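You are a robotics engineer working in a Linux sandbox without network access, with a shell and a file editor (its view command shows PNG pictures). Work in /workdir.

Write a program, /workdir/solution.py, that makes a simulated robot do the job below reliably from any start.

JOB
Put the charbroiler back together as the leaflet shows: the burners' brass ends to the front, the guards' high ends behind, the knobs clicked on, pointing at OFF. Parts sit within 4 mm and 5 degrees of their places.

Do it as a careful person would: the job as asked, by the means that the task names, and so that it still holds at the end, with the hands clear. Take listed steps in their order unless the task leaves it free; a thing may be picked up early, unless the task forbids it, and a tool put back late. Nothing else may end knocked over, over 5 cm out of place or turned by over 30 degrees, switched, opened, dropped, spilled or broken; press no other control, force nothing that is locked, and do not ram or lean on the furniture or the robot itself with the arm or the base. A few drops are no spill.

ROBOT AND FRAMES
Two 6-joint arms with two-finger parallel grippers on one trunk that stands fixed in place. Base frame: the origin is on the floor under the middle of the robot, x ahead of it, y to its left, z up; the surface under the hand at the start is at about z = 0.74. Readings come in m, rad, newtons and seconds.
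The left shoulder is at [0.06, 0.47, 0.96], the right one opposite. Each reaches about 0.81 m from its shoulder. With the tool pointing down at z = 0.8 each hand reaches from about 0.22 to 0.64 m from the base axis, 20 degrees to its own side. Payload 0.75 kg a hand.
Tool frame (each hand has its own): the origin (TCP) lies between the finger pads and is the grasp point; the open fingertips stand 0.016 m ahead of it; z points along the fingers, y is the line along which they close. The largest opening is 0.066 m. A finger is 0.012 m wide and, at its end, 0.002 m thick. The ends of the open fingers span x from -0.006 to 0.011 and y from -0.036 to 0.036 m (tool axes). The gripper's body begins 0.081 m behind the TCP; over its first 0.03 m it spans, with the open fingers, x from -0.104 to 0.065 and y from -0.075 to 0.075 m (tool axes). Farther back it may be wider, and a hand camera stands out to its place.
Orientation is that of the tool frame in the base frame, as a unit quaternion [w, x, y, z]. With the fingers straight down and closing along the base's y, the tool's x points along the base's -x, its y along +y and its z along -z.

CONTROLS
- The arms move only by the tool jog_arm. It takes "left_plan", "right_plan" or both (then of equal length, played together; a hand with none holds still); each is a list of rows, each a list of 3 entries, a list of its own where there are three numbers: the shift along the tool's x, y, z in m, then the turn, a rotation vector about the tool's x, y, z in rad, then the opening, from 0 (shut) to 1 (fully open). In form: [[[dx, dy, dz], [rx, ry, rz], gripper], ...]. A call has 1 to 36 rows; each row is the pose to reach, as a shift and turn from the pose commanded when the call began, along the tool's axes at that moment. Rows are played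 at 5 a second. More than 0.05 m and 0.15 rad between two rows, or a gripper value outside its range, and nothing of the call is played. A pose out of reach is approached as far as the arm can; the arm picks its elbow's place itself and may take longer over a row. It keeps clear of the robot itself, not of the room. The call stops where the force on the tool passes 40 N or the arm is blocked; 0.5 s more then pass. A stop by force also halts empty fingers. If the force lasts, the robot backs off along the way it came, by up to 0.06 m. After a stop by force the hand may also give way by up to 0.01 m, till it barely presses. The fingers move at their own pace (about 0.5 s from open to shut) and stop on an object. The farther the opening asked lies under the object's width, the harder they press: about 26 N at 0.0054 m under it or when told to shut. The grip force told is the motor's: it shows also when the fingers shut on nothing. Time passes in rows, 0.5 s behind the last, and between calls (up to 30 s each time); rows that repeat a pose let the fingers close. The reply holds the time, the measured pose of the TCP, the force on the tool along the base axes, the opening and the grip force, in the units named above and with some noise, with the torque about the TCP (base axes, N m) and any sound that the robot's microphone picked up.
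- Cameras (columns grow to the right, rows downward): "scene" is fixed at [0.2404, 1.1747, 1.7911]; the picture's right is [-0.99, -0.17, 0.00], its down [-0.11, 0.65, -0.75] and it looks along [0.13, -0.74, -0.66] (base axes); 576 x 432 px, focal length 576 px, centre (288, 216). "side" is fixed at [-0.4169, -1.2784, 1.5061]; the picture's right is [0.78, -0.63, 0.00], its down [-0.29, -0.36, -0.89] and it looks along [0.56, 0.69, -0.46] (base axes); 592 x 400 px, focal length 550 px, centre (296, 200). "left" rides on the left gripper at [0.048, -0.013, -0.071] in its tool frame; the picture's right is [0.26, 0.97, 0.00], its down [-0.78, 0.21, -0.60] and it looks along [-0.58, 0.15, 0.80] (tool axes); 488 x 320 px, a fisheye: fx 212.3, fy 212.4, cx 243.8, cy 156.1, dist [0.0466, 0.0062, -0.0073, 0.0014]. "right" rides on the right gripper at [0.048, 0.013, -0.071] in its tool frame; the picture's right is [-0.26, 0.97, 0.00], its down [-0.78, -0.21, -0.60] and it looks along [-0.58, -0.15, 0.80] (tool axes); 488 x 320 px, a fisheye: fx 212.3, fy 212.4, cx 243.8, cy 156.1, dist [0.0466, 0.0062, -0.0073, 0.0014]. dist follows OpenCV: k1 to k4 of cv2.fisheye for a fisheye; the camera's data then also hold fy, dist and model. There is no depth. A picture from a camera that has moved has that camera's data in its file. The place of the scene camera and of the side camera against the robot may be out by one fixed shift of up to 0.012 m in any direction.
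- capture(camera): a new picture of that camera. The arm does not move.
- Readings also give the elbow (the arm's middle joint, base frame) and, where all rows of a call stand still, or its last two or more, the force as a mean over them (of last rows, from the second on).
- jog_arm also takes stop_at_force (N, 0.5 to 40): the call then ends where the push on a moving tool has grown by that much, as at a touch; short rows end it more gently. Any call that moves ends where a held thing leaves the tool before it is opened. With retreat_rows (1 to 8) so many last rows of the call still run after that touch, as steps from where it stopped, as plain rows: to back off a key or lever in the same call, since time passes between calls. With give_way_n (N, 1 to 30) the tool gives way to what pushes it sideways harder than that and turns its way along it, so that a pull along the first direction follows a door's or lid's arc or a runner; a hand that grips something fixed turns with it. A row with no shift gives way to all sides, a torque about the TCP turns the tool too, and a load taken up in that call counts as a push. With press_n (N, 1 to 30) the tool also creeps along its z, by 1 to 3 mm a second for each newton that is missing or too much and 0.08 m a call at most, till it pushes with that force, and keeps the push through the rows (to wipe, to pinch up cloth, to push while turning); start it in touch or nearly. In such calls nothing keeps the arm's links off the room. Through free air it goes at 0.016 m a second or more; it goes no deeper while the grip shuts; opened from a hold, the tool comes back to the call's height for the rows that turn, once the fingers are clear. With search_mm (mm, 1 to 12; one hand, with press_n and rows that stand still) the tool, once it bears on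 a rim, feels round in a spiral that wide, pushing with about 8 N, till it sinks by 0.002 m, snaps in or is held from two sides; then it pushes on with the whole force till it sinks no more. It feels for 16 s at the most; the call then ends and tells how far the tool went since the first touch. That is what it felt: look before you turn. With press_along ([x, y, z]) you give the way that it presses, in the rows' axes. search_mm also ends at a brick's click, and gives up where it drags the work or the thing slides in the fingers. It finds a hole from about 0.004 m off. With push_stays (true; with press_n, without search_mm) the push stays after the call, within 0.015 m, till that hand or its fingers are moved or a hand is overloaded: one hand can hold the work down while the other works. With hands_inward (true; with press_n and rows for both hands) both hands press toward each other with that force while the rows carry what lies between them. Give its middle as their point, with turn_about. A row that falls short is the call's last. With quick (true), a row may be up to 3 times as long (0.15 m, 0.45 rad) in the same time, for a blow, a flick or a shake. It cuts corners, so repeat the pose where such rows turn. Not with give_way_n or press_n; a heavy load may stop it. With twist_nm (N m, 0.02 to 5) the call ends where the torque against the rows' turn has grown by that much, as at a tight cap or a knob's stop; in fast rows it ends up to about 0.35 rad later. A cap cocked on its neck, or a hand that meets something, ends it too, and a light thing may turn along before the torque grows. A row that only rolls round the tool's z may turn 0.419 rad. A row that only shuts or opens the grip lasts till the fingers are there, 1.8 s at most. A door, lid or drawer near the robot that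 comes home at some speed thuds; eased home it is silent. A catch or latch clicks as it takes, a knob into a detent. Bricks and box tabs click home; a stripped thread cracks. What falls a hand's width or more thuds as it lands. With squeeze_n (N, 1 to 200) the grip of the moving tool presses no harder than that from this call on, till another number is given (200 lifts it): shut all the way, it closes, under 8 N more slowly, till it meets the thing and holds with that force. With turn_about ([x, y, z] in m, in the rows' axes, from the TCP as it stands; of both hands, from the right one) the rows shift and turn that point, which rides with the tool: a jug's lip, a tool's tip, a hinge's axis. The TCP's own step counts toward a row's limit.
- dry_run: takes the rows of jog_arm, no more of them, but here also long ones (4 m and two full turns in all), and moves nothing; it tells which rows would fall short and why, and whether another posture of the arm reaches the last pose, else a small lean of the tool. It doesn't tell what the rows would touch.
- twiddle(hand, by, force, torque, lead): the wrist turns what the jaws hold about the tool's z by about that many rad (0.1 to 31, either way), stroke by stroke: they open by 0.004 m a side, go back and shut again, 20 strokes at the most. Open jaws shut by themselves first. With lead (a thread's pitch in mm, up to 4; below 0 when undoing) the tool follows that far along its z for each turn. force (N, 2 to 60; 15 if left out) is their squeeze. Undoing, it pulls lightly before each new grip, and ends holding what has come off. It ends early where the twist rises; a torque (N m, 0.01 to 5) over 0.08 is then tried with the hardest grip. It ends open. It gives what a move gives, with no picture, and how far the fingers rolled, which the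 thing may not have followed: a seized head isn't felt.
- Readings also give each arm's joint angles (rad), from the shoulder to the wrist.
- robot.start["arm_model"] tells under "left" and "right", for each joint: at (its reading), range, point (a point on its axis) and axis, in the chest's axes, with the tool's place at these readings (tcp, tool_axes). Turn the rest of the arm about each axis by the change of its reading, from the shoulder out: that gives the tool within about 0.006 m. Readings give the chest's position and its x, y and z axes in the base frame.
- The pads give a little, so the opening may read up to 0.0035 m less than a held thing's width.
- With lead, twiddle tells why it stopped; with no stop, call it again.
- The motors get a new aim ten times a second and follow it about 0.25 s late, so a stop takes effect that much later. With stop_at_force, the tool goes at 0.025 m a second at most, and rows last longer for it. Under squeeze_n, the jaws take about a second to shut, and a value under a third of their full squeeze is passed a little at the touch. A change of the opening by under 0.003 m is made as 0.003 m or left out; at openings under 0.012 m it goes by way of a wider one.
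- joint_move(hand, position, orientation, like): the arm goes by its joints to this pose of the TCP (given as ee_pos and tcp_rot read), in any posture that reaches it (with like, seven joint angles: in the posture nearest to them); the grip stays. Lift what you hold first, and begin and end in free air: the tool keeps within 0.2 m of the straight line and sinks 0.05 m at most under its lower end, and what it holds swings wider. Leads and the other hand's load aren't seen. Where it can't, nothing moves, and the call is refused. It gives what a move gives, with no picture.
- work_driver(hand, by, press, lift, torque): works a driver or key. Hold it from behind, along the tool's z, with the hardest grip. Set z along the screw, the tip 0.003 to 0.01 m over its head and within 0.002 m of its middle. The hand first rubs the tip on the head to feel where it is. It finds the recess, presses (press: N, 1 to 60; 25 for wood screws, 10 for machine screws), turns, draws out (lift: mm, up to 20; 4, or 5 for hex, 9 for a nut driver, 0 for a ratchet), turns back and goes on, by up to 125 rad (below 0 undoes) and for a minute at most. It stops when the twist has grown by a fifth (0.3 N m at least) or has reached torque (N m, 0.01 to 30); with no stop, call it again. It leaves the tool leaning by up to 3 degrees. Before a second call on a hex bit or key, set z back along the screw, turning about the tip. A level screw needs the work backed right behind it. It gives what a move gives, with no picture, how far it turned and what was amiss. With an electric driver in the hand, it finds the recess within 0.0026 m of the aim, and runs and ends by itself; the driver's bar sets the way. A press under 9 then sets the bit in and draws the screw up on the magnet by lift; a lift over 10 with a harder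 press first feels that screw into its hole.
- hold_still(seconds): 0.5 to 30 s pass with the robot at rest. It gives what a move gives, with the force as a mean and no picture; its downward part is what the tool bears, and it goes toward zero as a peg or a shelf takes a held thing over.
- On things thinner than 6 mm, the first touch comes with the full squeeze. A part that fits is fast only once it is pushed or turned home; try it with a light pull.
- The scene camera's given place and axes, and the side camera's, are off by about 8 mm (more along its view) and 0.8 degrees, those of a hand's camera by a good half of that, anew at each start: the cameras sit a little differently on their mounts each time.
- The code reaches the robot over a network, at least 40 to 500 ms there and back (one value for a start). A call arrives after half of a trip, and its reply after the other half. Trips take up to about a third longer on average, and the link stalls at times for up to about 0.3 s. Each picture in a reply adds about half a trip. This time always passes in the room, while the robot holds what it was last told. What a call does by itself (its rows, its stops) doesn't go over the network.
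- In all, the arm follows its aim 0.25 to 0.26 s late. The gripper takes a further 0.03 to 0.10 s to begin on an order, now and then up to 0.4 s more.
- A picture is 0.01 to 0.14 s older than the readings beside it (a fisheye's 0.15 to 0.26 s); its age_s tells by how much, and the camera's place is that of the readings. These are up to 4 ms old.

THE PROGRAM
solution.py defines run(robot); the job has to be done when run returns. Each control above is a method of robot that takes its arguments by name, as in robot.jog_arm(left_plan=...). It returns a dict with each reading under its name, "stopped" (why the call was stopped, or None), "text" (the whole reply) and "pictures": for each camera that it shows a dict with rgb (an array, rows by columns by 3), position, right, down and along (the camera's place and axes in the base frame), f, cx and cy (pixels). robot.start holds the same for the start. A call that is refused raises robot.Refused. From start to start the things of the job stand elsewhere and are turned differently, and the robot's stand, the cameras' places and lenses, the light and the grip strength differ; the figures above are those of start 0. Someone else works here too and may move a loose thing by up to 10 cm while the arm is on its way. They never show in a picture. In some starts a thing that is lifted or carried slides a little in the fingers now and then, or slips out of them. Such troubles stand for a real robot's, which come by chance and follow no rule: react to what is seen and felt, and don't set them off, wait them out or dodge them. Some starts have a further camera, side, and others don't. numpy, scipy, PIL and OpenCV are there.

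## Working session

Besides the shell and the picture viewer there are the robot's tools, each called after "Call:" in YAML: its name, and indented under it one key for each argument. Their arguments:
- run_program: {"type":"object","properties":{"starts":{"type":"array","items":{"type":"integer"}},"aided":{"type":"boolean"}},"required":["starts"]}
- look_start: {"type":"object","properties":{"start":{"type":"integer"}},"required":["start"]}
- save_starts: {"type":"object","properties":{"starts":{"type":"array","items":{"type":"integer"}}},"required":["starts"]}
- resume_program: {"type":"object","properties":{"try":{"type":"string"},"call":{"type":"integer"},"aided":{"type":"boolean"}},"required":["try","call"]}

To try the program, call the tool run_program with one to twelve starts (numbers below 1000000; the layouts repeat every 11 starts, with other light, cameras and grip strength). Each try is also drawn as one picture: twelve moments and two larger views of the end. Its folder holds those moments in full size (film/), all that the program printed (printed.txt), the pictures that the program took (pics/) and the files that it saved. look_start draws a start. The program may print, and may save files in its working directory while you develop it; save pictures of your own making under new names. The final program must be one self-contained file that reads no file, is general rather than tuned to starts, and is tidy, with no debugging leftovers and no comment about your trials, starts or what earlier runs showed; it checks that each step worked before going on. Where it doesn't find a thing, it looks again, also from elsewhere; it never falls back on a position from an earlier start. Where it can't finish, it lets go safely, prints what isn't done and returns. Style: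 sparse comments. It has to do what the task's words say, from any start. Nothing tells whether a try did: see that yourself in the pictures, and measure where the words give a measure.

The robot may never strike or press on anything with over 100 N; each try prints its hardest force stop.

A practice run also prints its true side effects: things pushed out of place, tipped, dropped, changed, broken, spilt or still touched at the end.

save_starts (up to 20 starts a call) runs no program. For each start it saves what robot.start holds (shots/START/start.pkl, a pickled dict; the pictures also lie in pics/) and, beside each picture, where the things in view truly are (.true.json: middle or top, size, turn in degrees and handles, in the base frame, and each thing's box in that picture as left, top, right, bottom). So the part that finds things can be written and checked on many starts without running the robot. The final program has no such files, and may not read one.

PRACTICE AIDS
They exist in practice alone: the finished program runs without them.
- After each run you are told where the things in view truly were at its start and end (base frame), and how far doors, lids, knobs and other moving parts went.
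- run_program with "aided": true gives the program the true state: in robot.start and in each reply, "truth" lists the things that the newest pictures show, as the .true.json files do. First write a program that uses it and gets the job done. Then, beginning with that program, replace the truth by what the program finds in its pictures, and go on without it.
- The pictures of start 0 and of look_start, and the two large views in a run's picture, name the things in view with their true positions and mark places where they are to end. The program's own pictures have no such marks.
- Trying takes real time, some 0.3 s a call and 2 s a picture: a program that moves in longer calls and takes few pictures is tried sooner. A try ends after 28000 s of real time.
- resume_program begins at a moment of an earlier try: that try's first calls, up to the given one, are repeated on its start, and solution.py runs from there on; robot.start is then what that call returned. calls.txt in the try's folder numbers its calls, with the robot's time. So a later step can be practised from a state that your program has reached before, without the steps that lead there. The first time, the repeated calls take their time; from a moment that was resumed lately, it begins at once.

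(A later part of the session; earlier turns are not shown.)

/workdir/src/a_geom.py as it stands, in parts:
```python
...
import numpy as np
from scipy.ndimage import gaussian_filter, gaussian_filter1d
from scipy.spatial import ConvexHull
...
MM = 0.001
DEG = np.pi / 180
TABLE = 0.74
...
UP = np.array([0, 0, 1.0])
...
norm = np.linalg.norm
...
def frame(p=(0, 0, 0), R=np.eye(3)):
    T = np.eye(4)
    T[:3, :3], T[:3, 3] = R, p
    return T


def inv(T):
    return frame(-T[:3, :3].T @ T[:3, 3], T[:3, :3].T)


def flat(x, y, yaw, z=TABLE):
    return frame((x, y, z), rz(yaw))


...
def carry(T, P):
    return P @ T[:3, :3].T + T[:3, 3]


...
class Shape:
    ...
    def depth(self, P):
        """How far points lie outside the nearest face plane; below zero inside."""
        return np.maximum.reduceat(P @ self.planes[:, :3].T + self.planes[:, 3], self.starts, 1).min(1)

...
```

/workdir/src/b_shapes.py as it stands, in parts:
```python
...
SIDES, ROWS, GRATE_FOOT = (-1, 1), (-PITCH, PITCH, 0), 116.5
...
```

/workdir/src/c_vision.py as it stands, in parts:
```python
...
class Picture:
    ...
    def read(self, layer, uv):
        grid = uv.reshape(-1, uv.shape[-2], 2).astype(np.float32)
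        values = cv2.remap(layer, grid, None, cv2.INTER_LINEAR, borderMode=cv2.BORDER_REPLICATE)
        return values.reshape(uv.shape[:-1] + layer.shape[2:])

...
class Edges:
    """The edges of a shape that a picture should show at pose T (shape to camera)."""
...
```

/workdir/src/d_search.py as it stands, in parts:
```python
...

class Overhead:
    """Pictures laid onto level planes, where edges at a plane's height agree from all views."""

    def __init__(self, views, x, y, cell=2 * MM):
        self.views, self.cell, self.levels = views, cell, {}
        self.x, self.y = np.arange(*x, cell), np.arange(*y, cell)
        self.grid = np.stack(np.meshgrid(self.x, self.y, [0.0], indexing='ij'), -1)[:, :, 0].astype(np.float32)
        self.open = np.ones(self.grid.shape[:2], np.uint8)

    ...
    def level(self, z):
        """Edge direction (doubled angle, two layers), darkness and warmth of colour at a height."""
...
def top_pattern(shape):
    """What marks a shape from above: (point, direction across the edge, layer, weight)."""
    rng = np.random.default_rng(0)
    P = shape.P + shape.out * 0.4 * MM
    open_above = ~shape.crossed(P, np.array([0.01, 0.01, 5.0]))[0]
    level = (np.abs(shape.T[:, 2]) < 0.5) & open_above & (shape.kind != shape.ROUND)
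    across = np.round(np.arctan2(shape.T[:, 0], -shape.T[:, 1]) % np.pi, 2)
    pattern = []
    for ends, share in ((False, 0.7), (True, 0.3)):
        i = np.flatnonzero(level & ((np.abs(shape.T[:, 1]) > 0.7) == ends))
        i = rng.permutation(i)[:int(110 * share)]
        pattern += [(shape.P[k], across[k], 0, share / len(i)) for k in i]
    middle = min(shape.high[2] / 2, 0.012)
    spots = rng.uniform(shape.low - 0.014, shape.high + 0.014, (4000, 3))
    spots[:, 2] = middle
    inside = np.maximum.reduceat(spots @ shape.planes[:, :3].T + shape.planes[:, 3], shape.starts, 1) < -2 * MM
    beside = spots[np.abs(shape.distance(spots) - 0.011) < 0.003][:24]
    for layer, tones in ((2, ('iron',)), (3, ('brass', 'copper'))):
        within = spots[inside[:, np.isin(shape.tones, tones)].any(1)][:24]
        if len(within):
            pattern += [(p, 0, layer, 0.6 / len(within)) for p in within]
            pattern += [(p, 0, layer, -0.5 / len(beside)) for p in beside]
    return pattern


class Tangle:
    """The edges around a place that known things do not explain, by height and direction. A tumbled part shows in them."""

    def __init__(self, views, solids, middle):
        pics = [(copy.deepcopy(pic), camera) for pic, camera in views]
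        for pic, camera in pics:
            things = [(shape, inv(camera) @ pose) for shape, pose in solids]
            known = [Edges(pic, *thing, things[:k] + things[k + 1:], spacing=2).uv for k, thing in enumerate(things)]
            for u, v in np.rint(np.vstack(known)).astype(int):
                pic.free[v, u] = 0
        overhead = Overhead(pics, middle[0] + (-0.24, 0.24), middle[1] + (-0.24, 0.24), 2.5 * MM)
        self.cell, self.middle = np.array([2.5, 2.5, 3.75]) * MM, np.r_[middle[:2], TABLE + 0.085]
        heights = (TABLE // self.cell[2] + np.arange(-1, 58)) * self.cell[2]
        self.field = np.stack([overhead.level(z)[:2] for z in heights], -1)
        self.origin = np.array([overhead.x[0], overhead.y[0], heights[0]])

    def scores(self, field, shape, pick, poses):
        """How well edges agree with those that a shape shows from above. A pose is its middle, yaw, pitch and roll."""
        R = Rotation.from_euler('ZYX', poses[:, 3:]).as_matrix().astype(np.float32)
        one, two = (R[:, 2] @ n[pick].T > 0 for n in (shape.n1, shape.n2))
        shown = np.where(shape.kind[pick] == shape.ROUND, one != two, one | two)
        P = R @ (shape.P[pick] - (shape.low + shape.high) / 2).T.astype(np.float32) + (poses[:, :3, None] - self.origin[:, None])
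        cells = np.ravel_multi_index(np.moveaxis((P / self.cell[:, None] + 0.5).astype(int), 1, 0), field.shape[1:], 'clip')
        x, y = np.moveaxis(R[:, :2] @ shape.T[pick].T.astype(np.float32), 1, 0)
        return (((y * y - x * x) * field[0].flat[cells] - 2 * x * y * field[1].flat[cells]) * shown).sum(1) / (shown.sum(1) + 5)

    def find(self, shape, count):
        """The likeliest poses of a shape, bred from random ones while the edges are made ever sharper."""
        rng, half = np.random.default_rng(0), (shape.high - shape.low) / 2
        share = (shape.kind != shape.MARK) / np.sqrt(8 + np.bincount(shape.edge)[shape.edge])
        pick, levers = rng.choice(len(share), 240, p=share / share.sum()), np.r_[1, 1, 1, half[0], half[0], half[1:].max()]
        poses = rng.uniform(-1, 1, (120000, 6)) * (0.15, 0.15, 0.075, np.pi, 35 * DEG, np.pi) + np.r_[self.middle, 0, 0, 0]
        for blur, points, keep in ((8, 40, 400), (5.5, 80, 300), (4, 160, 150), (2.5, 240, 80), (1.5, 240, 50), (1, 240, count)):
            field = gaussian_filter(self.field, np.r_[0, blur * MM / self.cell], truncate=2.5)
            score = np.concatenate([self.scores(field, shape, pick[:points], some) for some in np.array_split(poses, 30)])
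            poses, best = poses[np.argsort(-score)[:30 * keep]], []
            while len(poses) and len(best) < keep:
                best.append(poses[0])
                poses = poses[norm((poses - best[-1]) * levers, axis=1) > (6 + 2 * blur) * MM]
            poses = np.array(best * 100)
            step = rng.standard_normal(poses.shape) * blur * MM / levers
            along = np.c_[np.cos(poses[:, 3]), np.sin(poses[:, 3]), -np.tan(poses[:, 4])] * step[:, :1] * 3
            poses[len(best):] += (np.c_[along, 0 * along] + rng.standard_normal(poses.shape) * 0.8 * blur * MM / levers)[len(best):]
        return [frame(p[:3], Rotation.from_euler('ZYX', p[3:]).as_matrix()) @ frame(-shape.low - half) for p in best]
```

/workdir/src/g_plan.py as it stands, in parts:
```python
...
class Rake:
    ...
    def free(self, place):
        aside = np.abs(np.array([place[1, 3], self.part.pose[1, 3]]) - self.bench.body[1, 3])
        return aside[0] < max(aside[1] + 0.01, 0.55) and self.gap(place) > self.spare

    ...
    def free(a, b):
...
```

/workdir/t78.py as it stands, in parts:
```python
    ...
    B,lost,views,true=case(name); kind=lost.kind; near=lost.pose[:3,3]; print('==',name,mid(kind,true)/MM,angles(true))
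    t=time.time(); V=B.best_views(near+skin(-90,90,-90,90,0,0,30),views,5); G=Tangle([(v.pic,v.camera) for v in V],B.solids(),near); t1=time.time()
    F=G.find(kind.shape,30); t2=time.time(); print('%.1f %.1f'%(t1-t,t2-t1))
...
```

```bash
cd /workdir && cat o2.txt | cut -c1-170; python3 - <<'E'
s=open('src/d_search.py').read(); s=s[:s.index('\n\nclass Tangle')]
s+='''

class Tangle:
    """The space around a place: its unexplained edges, its tones and how far it is from known things.
    A tumbled part is a pose that fits the edges and tones, and touches these things without entering them."""
    CELL = np.array([2.5, 2.5, 3.75]) * MM

    def __init__(self, views, solids, middle):
        pics = [(copy.deepcopy(pic), camera) for pic, camera in views]
        for pic, camera in pics:
            things = [(shape, inv(camera) @ pose) for shape, pose in solids]
            known = [Edges(pic, *thing, things[:k] + things[k + 1:], spacing=2).uv for k, thing in enumerate(things)]
            for u, v in np.rint(np.vstack(known)).astype(int):
                pic.free[v, u] = 0
        overhead = Overhead(pics, middle[0] + (-0.24, 0.24), middle[1] + (-0.24, 0.24), self.CELL[0])
        heights = (TABLE // self.CELL[2] + np.arange(-3, 56)) * self.CELL[2]
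        self.field = np.stack([overhead.level(z) for z in heights], -1)
        self.origin, self.middle = np.array([overhead.x[0], overhead.y[0], heights[0]]), np.r_[middle[:2], TABLE + 0.085]
        filled = np.stack([self.filled(solids, overhead.grid + z * UP) for z in heights], -1)
        self.room = (distance_transform_edt(~filled, self.CELL) - distance_transform_edt(filled, self.CELL)).astype(np.float32)

    @staticmethod
    def filled(solids, P):
        filled = P[..., 2] < TABLE
        for shape, pose in solids:
            Q = carry(inv(pose), P)
            near = ((Q > shape.low) & (Q < shape.high + MM)).all(-1)
            filled[near] |= shape.depth(Q[near]) < 0.6 * MM
        return filled

    def scores(self, field, shape, pick, poses):
        """A pose is given by its middle, yaw, pitch and roll."""
        R, P = Rotation.from_euler('ZYX', poses[:, 3:]).as_matrix().astype(np.float32), shape.P[pick] - (shape.low + shape.high) / 2
        places = (R @ P.T.astype(np.float32) + (poses[:, :3, None] - self.origin[:, None])) / self.CELL[:, None] + 0.5
        cells = np.ravel_multi_index(np.moveaxis(places.astype(int), 1, 0), self.room.shape, 'clip')
        one, two = (R[:, 2] @ n[pick].T > 0 for n in (shape.n1, shape.n2))
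        shown = np.where(shape.kind[pick] == shape.ROUND, one != two, one | two)
        x, y = np.moveaxis(R[:, :2] @ shape.T[pick].T.astype(np.float32), 1, 0)
        edges = ((y * y - x * x) * field[0].flat[cells] - 2 * x * y * field[1].flat[cells]) * shown
        tones = sum(field[k].flat[cells] @ np.isin(shape.tone[pick], names) for k, names in TONES) / len(pick)
        room = self.room.flat[cells]
        afloat = sum(np.maximum(room[:, side * P[:, 0] > 0].min(1) - 4 * MM, 0) for side in SIDES)
        return edges.sum(1) / (shown.sum(1) + 5) + WT * tones - WP * np.maximum(-room.min(1) - 2.5 * MM, 0) - WF * afloat

    def find(self, shape, count):
        """The likeliest poses of a shape, bred from random ones while the edges are made ever sharper."""
        rng, half = np.random.default_rng(0), (shape.high - shape.low) / 2
        share = (shape.kind != shape.MARK) / np.sqrt(8 + np.bincount(shape.edge)[shape.edge])
        pick, levers = rng.choice(len(share), 300, p=share / share.sum()), np.r_[1, 1, 1, half[0], half[0], half[1:].max()]
        poses = rng.uniform(-1, 1, (150000, 6)) * (0.15, 0.15, 0.075, np.pi, 35 * DEG, np.pi) + np.r_[self.middle, 0, 0, 0]
        for blur, points, keep in ((8, 60, 500), (5.5, 100, 300), (4, 200, 200), (2.5, 300, 120), (1.5, 300, 80), (1, 300, count)):
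            field = gaussian_filter(self.field, np.r_[0, blur * MM / self.CELL], truncate=2.5)
            score = np.concatenate([self.scores(field, shape, pick[:points], some) for some in np.array_split(poses, 30)])
            poses, best = poses[np.argsort(-score)[:30 * keep]], []
            while len(poses) and len(best) < keep:
                best.append(poses[0])
                poses = poses[norm((poses - best[-1]) * levers, axis=1) > (6 + 2 * blur) * MM]
            poses = np.array(best * 100)
            along, step = np.c_[np.cos(poses[:, 3]), np.sin(poses[:, 3]), -np.tan(poses[:, 4])], rng.standard_normal((len(poses), 7))
            poses[len(best):] += (np.c_[along, 0 * along] * 3 * step[:, 6:] + 0.8 * step[:, :6] / levers)[len(best):] * blur * MM
        return [frame(p[:3], Rotation.from_euler('ZYX', p[3:]).as_matrix()) @ frame(-shape.low - half) for p in best]
WT, WP, WF = 0.6, 15, 5
'''
s=s.replace("for layer, tones in ((2, ('iron',)), (3, ('brass', 'copper'))):","for layer, tones in TONES:").replace("class Overhead:","TONES = (2, ('iron',)), (3, ('brass', 'copper'))\n\n\nclass Overhead:")
open('src/d_search.py','w').write(s)
E
sed -i 's/from scipy.ndimage import gaussian_filter, /from scipy.ndimage import distance_transform_edt, gaussian_filter, /' src/a_geom.py; sed -i 's/,views,5)/,views,7)/' t78.py
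export OMP_NUM_THREADS=1; timeout 100 python3 t78.py 106 108a > o1.txt & timeout 100 python3 t78.py 90 108b; wait; cat o1.txt
```

```text
== 90 [542.9   6.  847.2] [-159.4  -24.2   43.9]
13.2 9.7
true score 0.82
0 0.79 [-2.  2.  2. 12. -2. -6.] gap -1
1 0.80 [ -1.  -6.  -1. -13.   1.  -4.] gap -0
2 0.78 [  3.  -7.   2. -27.   4.  -1.] gap -2
6 0.79 [-1.  1.  0. 11. -1. -1.] gap 1
7 0.73 [  6.  -9.  -1. -30.  -1.   1.] gap -6
8 0.81 [-3.  8.  2. 18. -2. -2.] gap 1
10 0.70 [  -1.    7.   -2. -155.    3.   -2.] gap -6
11 0.79 [-1. -7.  4. -1. -3. -5.] gap -2
12 0.80 [  5.  -8.   3. -14.   1.  -2.] gap 1
13 0.80 [  0.  -6.  -1. -23.   1.  -0.] gap -3
14 0.77 [ 1. -2.  0. -0. -0. -6.] gap -4
15 0.77 [ 1.  7.  5.  1.  1. -7.] gap -0
16 0.80 [ 3. -2. -1. -7.  0. -1.] gap -1
17 0.78 [-3.  8.  4. 26. -5. -4.] gap -0
18 0.78 [ 2. 10. -2. 20.  1. -5.] gap -4
19 0.75 [ -2.  -3.   0. -29.   1.  -7.] gap -4
23 0.80 [-1. -6.  5. -2. -1. -2.] gap -1
24 0.71 [  3.  -3.  -2. 155.   1.  -1.] gap -6
25 0.79 [ 5.  5.  2. 16. -3. -5.] gap 1
26 0.69 [  -8.    8.   -1. -149.   -1.   -3.] gap -6
27 0.78 [-2.  3. -1. 30. -3. -5.] gap -4
28 0.78 [ -3.  -3.   3. -23.   4.  -3.] gap 0
29 0.75 [  1.   0.   3. -36.   4.  -5.] gap -2
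{'name': 'flame radiant', 'centre': [0.492, 0.257, 0.769], 'size': [0.052, 0.222, 0.027], 'yaw': 89.0, 'tilt': 149, 'foot_top_z': [0.727, 0.81]} [(np.float64(0.65), (-9, -150, np.float64(1.3), True)), (np.float64(0.41), (9, 150, np.float64(-10.8), False)), (np.float64(0.37), (9, -150, np.float64(-5.8), False))]
== 108b [493.8 261.4 768.8] [  -5.9   -9.2 -148.5]
10.9 14.1
true score 0.83
0 0.85 [ -3.   1.   1. -19.   5.   1.] gap -1
1 0.85 [ -5.   2.   2. -22.   6.   2.] gap -1
2 0.83 [ -4.  -0.   3. -13.   4.   2.] gap -3
3 0.83 [-2.  1.  3. -9.  4.  2.] gap -3
4 0.86 [-4. -2.  3. -6.  3.  2.] gap -0
5 0.85 [ -5.   4.   2. -24.   6.   2.] gap 0
6 0.82 [-7. -4.  9. -5.  6.  2.] gap -3
7 0.81 [ -9.   3.   4. -26.   7.   3.] gap -3
9 0.83 [-7. -3.  6. -9.  5.  3.] gap -2
10 0.84 [-1. -1.  1. -7.  2. -1.] gap -0
11 0.77 [-13.   1.   6. -20.   6.   3.] gap -6
13 0.80 [ 7. -3.  4. 22. -6.  2.] gap -3
14 0.82 [-2. -5.  8.  5.  6.  1.] gap 0
15 0.78 [-3. -3.  8.  1.  6.  0.] gap -3
16 0.86 [ 1. -4.  6.  1.  5.  2.] gap 0
20 0.80 [-11.  -2.   6.  -9.   6.   3.] gap -3
22 0.87 [ 5.  1.  3.  5. -4.  2.] gap -1
23 0.83 [  3.   5.  -1. -25.   6.   2.] gap 2
26 0.81 [ -5.   3.   4. -23.   3.   5.] gap -2
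27 0.77 [-10.   1.   6. -19.   3.   2.] gap -4
28 0.82 [-17.  -5.   8.  -3.   6.   4.] gap -0
== 106 [541.  -55.5 862.8] [ -7.8  15.9 -41.2]
12.3 9.0
true score 0.89
0 0.86 [  -2.   -7.   -2. -135.   -3.   -3.] gap -3
1 0.89 [  2.   1.   0. -37.   2.  -1.] gap 0
2 0.89 [  5.   3.  -3. 132.   2.  -2.] gap 0
3 0.87 [  -5.   -1.    3. -134.    2.   -0.] gap -1
4 0.81 [   1.   -7.   -2. -134.    3.   -2.] gap -4
5 0.88 [ -11.    1.    1. -138.   -3.   -0.] gap 1
6 0.87 [ -16.   -1.    2. -135.    0.   -2.] gap -2
7 0.79 [  3.   2.  -9. 150.   1.   1.] gap -3
8 0.85 [  -7.   -3.   -4. -120.   -3.    1.] gap 1
9 0.78 [   5.   -3.   -7. -159.    0.   -2.] gap -5
11 0.79 [  -2.   -4.   -8. -154.   -3.    0.] gap -5
12 0.90 [-3. -4. -4. 45. -0.  3.] gap -2
13 0.88 [  2.  -0.   2. 143.   2.  -2.] gap 1
14 0.88 [  -2.   -1.    1. -138.   -0.    1.] gap 1
15 0.88 [  7.   5.  -3. 135.   7.  -3.] gap -2
16 0.90 [-3.  2. -5. 26. -1.  1.] gap -1
17 0.87 [  0.  -0.  -5. -26.  -1.  -1.] gap -4
18 0.86 [-9. -7. -7. 44. -4.  5.] gap -2
19 0.83 [   0.    3.   -1. -166.    5.    4.] gap -4
20 0.86 [  3.   4.  -9. -28.   1.   4.] gap -3
21 0.88 [  3.   4.  -2. -48.   1.   2.] gap -1
22 0.84 [  -8.   -9.   -4. -135.   -6.   -2.] gap -5
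23 0.86 [-2. -2. -5. 30. -1. -2.] gap -5
25 0.80 [   4.   -4.    0. -134.    7.    0.] gap -5
26 0.84 [ 15.  -4.   4. -50.   2.   0.] gap 1
27 0.84 [  -8.    3.   -2. -167.    1.    0.] gap 1
28 0.81 [-3.  0.  5. 35.  3. -4.] gap -3
29 0.82 [  8.   9.  -5. -49.   3.   1.] gap -4
{'name': 'flame radiant', 'centre': [0.503, 0.291, 0.771], 'size': [0.052, 0.222, 0.027], 'yaw': 80.0, 'tilt': 149, 'foot_top_z': [0.727, 0.814]} [(np.float64(0.56), (-10, 151, np.float64(-0.0), True)), (np.float64(0.42), (-10, -151, np.float64(1.3), False)), (np.float64(0.26), (10, -151, np.float64(-9.8), False))]
== 108a [503.7 294.6 769.9] [ -4.2  -9.7 149. ]
11.9 14.0
true score 0.73
0 0.78 [ -6.  -5. -10.  38.  -1.  -2.] gap -1
1 0.79 [ -7.  -5. -10.  37.   1.  -2.] gap -1
2 0.77 [  3.   1.  -6. -15.  -0.  -2.] gap -2
3 0.80 [-1. -4. -7. 18.  0. -0.] gap 2
7 0.78 [ -0.   4.  -8. -18.   1.   1.] gap 3
8 0.75 [ -1.   8.  -5. -28.  -2.   0.] gap -1
9 0.79 [-2. -5. -6. 22.  2. -1.] gap -1
12 0.78 [-6.  0. -1.  3. -0. -1.] gap -0
13 0.77 [-1. -6. -4. 27.  2. -3.] gap -4
16 0.77 [  3.   5.  -5. -27.  -1.  -4.] gap -5
19 0.74 [-15.  -4.  -3.  28.   1.  -2.] gap -5
21 0.77 [  7.   6.  -9. -20.   0.   1.] gap 4
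```

```bash
cd /workdir && wc -l src/*.py && cat build.sh && cat src/b_shapes.py
```

```text
   178 src/a_geom.py
   209 src/b_shapes.py
   215 src/c_vision.py
   167 src/d_search.py
   335 src/e_arm.py
   354 src/f_bench.py
   432 src/g_plan.py
   525 src/h_job.py
  2415 total
#!/bin/bash
# usage: build.sh [extra files appended for experiments]
cd /workdir; cat src/*.py "$@" > solution.py; python -c "import ast;ast.parse(open('solution.py').read())"; wc -l solution.py


# ---------------------------------------------------------------- the charbroiler, its parts and the hand
# The body's frame lies on the table under the firebox with x to the back. A part's frame lies
# under its middle, with x along it (to the back when it is in place).

PITCH, INNER, OUTER, LEDGE, STEM, WALL_TOP = 100.5, 151.2, 166.4, 79.5, -232.2, 157.7
STEPS = ((85.5, 49.3), (101.8, 81.6), (113.0, 115.5), (123.9, 127.6), (135.2, 0))
SIDES, ROWS, GRATE_FOOT = (-1, 1), (-PITCH, PITCH, 0), 116.5


def body_shape():
    under, end, plate, panel = 12.3, 135.2, -140.9, -191.2
    solids = [box(-85.5, 85.5, -INNER, INNER, under, 29.8), box(end, 136.5, -172.7, 172.7, under, 229.8),
              box(plate, -end, -OUTER, OUTER, under, 99.8), box(panel, plate, -OUTER, OUTER, under, 59.7),
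              box(-260.8, panel, -OUTER, OUTER, under, LEDGE)]
    for s in SIDES:
        solids += [box(-end, end, s * INNER, s * OUTER, under, WALL_TOP),
                   box(panel, plate, s * 102.5, s * OUTER, 59.7, LEDGE),
                   box(plate, -end, s * INNER, s * OUTER, 99.8, 169.8)]
        solids += [box(s * x, s * far, -INNER, INNER, under, z) for (x, z), (far, _) in zip(STEPS, STEPS[1:])]
        for y, t in itertools.product(ROWS, SIDES):
            solids += [box(s * 86.4, s * 101.8, y + t * 13.7, y + t * 21.2, 49.3, 59.7),
                       box(s * 103.5, s * 113.0, y + t * 27.8, y + t * 35.4, 81.6, 88.1)]
    solids += [prism(2, LEDGE, 90.3, circle(STEM, y, 3.5, 16)) for y in ROWS]
    return Shape([(v, 'steel') for v in solids])


def patch(x0, x1, y, z):
    return np.array([(x0, -y, z), (x1, -y, z), (x1, y, z), (x0, y, z)])


def burner_shape():
    solids = [(box(-100, -50.8, -11.4, 11.4, 0, 23), 'brass'), (box(80.5, 100.2, -11.6, 11.6, 0, 23.1), 'iron'),
              (prism(0, -50.8, 80.5, circle(0, 12, 11.9)), 'iron')]
    ports = [(patch(x - 1.4, x + 1.4, 1.4, 24), 'white') for x in range(-40, 69, 9)]
    return Shape(solids, [(patch(-88.7, -64.3, 6, 23), 'iron')] + ports)


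def radiant_shape():
    return Shape([(prism(0, -111, 111, [(0, 26.9), (-26.1, 11.4), (-26.1, 0), (26.1, 0), (26.1, 11.4)]), 'copper')])


def grate_shape():
    bar = np.array([(9.8, 1.8), (20.3, 1.8), (20.3, 20.6), (18.5, 23.5), (11.6, 23.5), (9.8, 20.6)])
    solids = [prism(0, -122, 122, bar * (s, 1)) for s in SIDES] + [box(-4, 4, -9.8, 9.8, 1.2, 8)]
    return Shape([(v, 'iron') for v in solids + [box(s * 110.9, s * 122, -28.8, 28.8, 0, 10) for s in SIDES]])


def guard_shape():
    end = 133.5
    solids = [box(-end, end, s * 12, s * 10.5, 0, 13.9) for s in SIDES] + [box(-end, end, -12, 12, 13.9, 15.4)]
    solids += [prism(1, -1.1, 1.1, [(-end, 15.4), (end, 15.4), (end, 82.2), (28.9, 82.2), (-end, 34.7)])]
    return Shape([(v, 'steel') for v in solids])


def trough_shape():
    solids = [box(-100, 100, s * 20, s * 22, 0, 40) for s in SIDES] + [box(s * 98, s * 100, -20, 20, 0, 40) for s in SIDES]
    return Shape([(v, 'steel') for v in solids + [box(-98, 98, -20, 20, 0, 2)]])


def knob_shape():
    disc = np.array([(*p, z) for r, z in ((18.8, 0), (17.0, 14.9)) for p in circle(0, 0, r, 24)])
    return Shape([(disc, 'iron'), (box(-16.4, 16.4, -5.4, 5.4, 14.9, 30.6), 'iron')],
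                 [(patch(1, 15.5, 1.6, 30.6), 'white')], step=MM)


def finger_solids(side, opening=0.0):
    """One finger in the tool's frame, in mm."""
    layers = ((15.0, -0.9, 9.0, 0.0, 2.1), (-40.0, -20.8, 19.8, 5.54, 26.4), (-57.5, -27.1, 19.8, 7.3, 28.0))
    wedge = np.array([(x, y, z) for z, x0, x1, y0, y1 in layers for x in (x0, x1) for y in (y0, y1)])
    solids = wedge, prism(1, 7.8, 26.6, circle(18.1, -50.5, 9.8, 24)), box(-18.3, 22.5, 7.8, 28.5, -81, -57.5)
    return [((v + (0, opening / 2, 0)) * (1, side, 1), 'iron') for v in solids]


def thinned(P, cell):
    return P[np.unique(np.floor(P / cell).astype(int), axis=0, return_index=True)[1]]


def skin(x0, x1, y0, y1, z0, z1, step=12):
    """Points on the faces of a box, in metres."""
    axes = [np.linspace(a, b, int((b - a) / step) + 2) for a, b in ((x0, x1), (y0, y1), (z0, z1))]
    P = np.array(list(itertools.product(*axes)))
    return P[((P == (x0, y0, z0)) | (P == (x1, y1, z1))).any(1)] * MM


FULL_OPENING = 0.066
FINGERTIP = np.array([4, 0, 15]) * MM
PADS = frame(FINGERTIP - (0, 0, 6 * MM))
OPEN_FINGERS = Shape(finger_solids(-1, 66) + finger_solids(1, 66), step=0.5 * MM, outline_only=True)
FINGER_EDGES = Shape(finger_solids(1)).P
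FINGER_POINTS = thinned(FINGER_EDGES, 5 * MM)
PALM_POINTS = np.vstack([skin(-24, 20, -75, 75, -104, -75), skin(-106, -55, -23, 23, -140, -100, 18),
                         skin(38, 66, -24, 24, -92, -70, 18), skin(-38, 38, -38, 38, -200, -110, 30)])
HAND_CORNERS = np.array([*itertools.product((-24, 20), (-75, -62, -50, 50, 62, 75), (-75,)),
                         *itertools.product((-106, 66), (-23, 23), (-92,))]) * MM
BODY = body_shape()
BODY_BLOCKS = [skin(-261, -141, -167, 167, 0, 80, 40), skin(-141, 136, -167, 167, 0, 158, 40),
               skin(135, 137, -173, 173, 0, 230, 40)]


def fingers_at(opening, points=FINGER_POINTS):
    return [(points + (0, opening / 2, 0)) * (1, s, 1) for s in SIDES]


def both_ways(values):
    return sorted({s * v for v in values for s in SIDES})


def grasps(width, tip, touch, middle=0, offsets=(0, 12, 24, 36), lever=20, aside=0, rolls=(0,), lean=40, turn=0, cost=0.0):
    """Tool poses on a part, with the fingertips down to tip and the middle of their touch at touch."""
    found = []
    choices = both_ways(offsets), both_ways([aside]), both_ways(rolls), range(-lean, lean + 1, 8), (0, 180)
    for offset, y, roll, pitch, flip in itertools.product(*choices):
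        R = rz((turn + flip) * DEG) @ rx(roll * DEG) @ ry(pitch * DEG) @ DOWN
        depth = (5 * abs(R[2, 0]) + (width / 2 + 2) * abs(R[2, 1]) + tip - touch) / R[2, 2]
        pose = frame(np.array([middle + offset, y, touch]) * MM - R @ (FINGERTIP - (0, 0, depth * MM)), R)
        found.append((pose, width * MM, cost + (offset / lever) ** 2 + (pitch / 40) ** 2 + (roll / 25) ** 2))
    return found


def trough_grasps():
    """A trough is taken by a wall. It shows where it lies along the fingers only if an end is under the camera."""
    ends = np.array([(-98, 0, 36), (98, 0, 36)]) * MM
    return [(pose, width, cost + 4 * (carry(inv(pose), ends)[:, 0].max() > 50 * MM))
            for pose, width, cost in grasps(2.0, 26, 33, offsets=(0, 28, 54, 64), lever=70, aside=21)]


class Kind:
    """A sort of part. At the heights of its gates above the seat it enters a guide; on its way down it keeps a berth
    to the front and to the middle. It may be taken rolled by tilts, and let go askew (roll, sideways shift, height). At shelf it can
    wait on the body's ledge."""

    def __init__(self, name, shape, weight, seats, gates, shelf, holds, tows=(), reversible=False, tilts=(),
                 askew=((0, 0, 0),), berth=(0, 0)):
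        self.name, self.shape, self.weight, self.shelf = name, shape, weight, shelf * MM
        self.upright, self.fallen = self, []
        self.berths = [-np.array([berth[0], berth[1] * np.sign(y), 0]) * MM for _, y, _, _ in seats]
        self.seats, self.gates = [frame(np.array(p) * MM, rz(yaw * DEG)) for *p, yaw in seats], np.array(gates) * MM
        self.turns = [frame(R=rz(a)) for a in ((0, np.pi) if reversible else (0,))]
        self.yaws = np.arange(0, 360 / len(self.turns), 4 if shape.high[0] > 50 * MM else 45) * DEG
        self.tilts = np.array(both_ways((0,) + tilts)) * DEG
        self.askew = np.array(sorted({(s * r, s * y, z) for r, y, z in askew for s in SIDES})) * (DEG, MM, MM)
        self.points = thinned(shape.P, 7 * MM)
        holds = [hold for hold in holds if shape.distance(carry(hold[0], PALM_POINTS)).min() > 6 * MM]
        self.grasps, self.widths, self.grasp_costs = (np.array(column) for column in zip(*holds))
        self.tow_opening = min(max([hold[1] for hold in tows], default=0) + 14 * MM, FULL_OPENING)
        self.tows = np.array([hold[0] for hold in tows if self.clears(hold[0], self.tow_opening)])

    def clears(self, tool, opening):
        return self.shape.distance(carry(tool, np.vstack([*fingers_at(opening), PALM_POINTS]))).min() > MM

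    def ends(self, pose):
        return carry(pose, np.array([self.shape.low, self.shape.high]) * (1, 0, 0))

    def misfit(self, pose, wanted):
        """How far the two ends lie from where they are wanted, in the level axes of that place."""
        return (self.ends(pose) - self.ends(wanted)) @ rz(yaw_of(wanted))

    def perches(self):
        """Ways to lie over a seat: home, or with an end or both held up by a guide. A trough can overlap it far."""
        length, heights = self.shape.high[0] - self.shape.low[0], (0, *self.gates)
        return [frame((np.sign(b - a) * overlap * MM, 0, (a + b) / 2), ry(np.arcsin((a - b) / length)))
                for a, b in itertools.product(heights, heights) if abs(a - b) < length / 4
                for overlap in ((3, 9, 15, 22) if self is TROUGH and a != b else (0,))]


class Fallen(Kind):
    """A part on its side is a kind of its own, whose seats are places where it can be stood up again."""

    def __init__(self, upright, roll, stands, holds, leans):
        corners = upright.shape.corners @ rx(roll * DEG).T
        self.fall = frame((0, -(corners[:, 1].min() + corners[:, 1].max()) / 2, -corners[:, 2].min()), rx(roll * DEG))
        holds = [(self.fall @ pose, width, cost) for pose, width, cost in holds]
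        super().__init__(upright.name, upright.shape.moved(self.fall), upright.weight, stands, (55,), upright.shelf / MM,
                         holds, holds, askew=[(lean, 0, -1) for lean in leans])
        self.upright, self.turns = upright, [inv(self.fall)]


def fallen_guard(side):
    """It is taken across the upper leg of its foot, and stood on the grates with the hand nearly level."""
    foot = frame((0, 0, 7.7 * MM), rx(-side * 90 * DEG))
    holds = [(foot @ pose, width, cost) for pose, width, cost in grasps(15.4, 3.5, 8, middle=12, offsets=(0, 12), lean=32)]
    return Fallen(GUARD, side * 99.3, [(x, 0, 139, side * 90) for x in (-103, -60)], holds, (8, 11, 14))


BURNER = Kind('burner', burner_shape(), 2.8, [(0, y, 49.3, 0) for y in ROWS], (32.3, 10.4), -210,
              grasps(23.6, 2.5, 12, rolls=(0, 7)) + grasps(23.6, 1, 12, rolls=(14, 20, 26), cost=0.3),
              grasps(23.6, 3, 12, offsets=(0, 30, 70), rolls=(0, 12, 24)) + grasps(23.6, 1, 12, offsets=(0, 40, 80), rolls=(35, 44), lean=16),
              askew=[(0, 0, z) for z in (0, 6, 12, 17, 22)] + [(roll, 0, z) for roll in (8, 15) for z in (0, 10)])
RADIANT = Kind('radiant', radiant_shape(), 1.6, [(0, y, 81.6, 0) for y in ROWS], (33.9, 6.5), -196,
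               grasps(52.2, 3, 7) + grasps(52.2, 5.5, 8.5, cost=1),
               grasps(52.2, 3, 7, offsets=(0, 40, 85), rolls=(0, 7)), True, (4, 7),
               [(roll, 0, z) for roll in (0, 4, 7, 10) for z in (0, 4, 10, 16)])
GRATE = Kind('grate', grate_shape(), 6.2, [(0, y, 115.5, 0) for y in (-121.5, 121.5, -61.2, 61.2, 0)], (12.1,), -196,
             grasps(40.6, 9, 15, offsets=(0, 10), lever=8) + grasps(10.5, 10.5, 16, offsets=(0, 6), lever=4, aside=15, cost=2),
             grasps(12, 9.5, 16, offsets=(0, 20, 45, 85), aside=15, rolls=(0, 12, 20))
             + grasps(11.1, 0.5, 5, offsets=(GRATE_FOOT,), aside=27.3, rolls=(0, 10), lean=56, turn=90),
             True, (6, 11), berth=(0, 9))
GUARD = Kind('guard', guard_shape(), 1.5, [(0, s * 158.8, WALL_TOP - 13.9, 0) for s in SIDES], (13.9,), -210,
             grasps(2.2, 55, 66, middle=12), grasps(2.2, 28, 38, offsets=(0, 40, 80), rolls=(0, 12)),
             tilts=(6, 12), askew=[(6, 0.7, 0)], berth=(12, 0))
TROUGH = Kind('trough', trough_shape(), 1.2, [(-166, 0, 59.7, 90)], (40.1, 19.8), -201,
              trough_grasps(), grasps(2.0, 26, 33, offsets=(0, 40, 70), aside=21, rolls=(0, 12, 24)),
              True, (6, 11, 16, 22, 28), askew=[(0, 0, 0), (5, 1, 0)], berth=(5, 0))
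KNOB = Kind('knob', knob_shape(), 0.3, [(STEM, y, LEDGE, 0) for y in ROWS], (10.8,), -222,
            grasps(10.8, 18, 24, offsets=(0,)) + grasps(32.8, 18, 24, offsets=(0,), turn=90, cost=1.5))
GUARD.fallen = [fallen_guard(side) for side in SIDES]
KINDS = BURNER, RADIANT, GRATE, GUARD, TROUGH, KNOB
```

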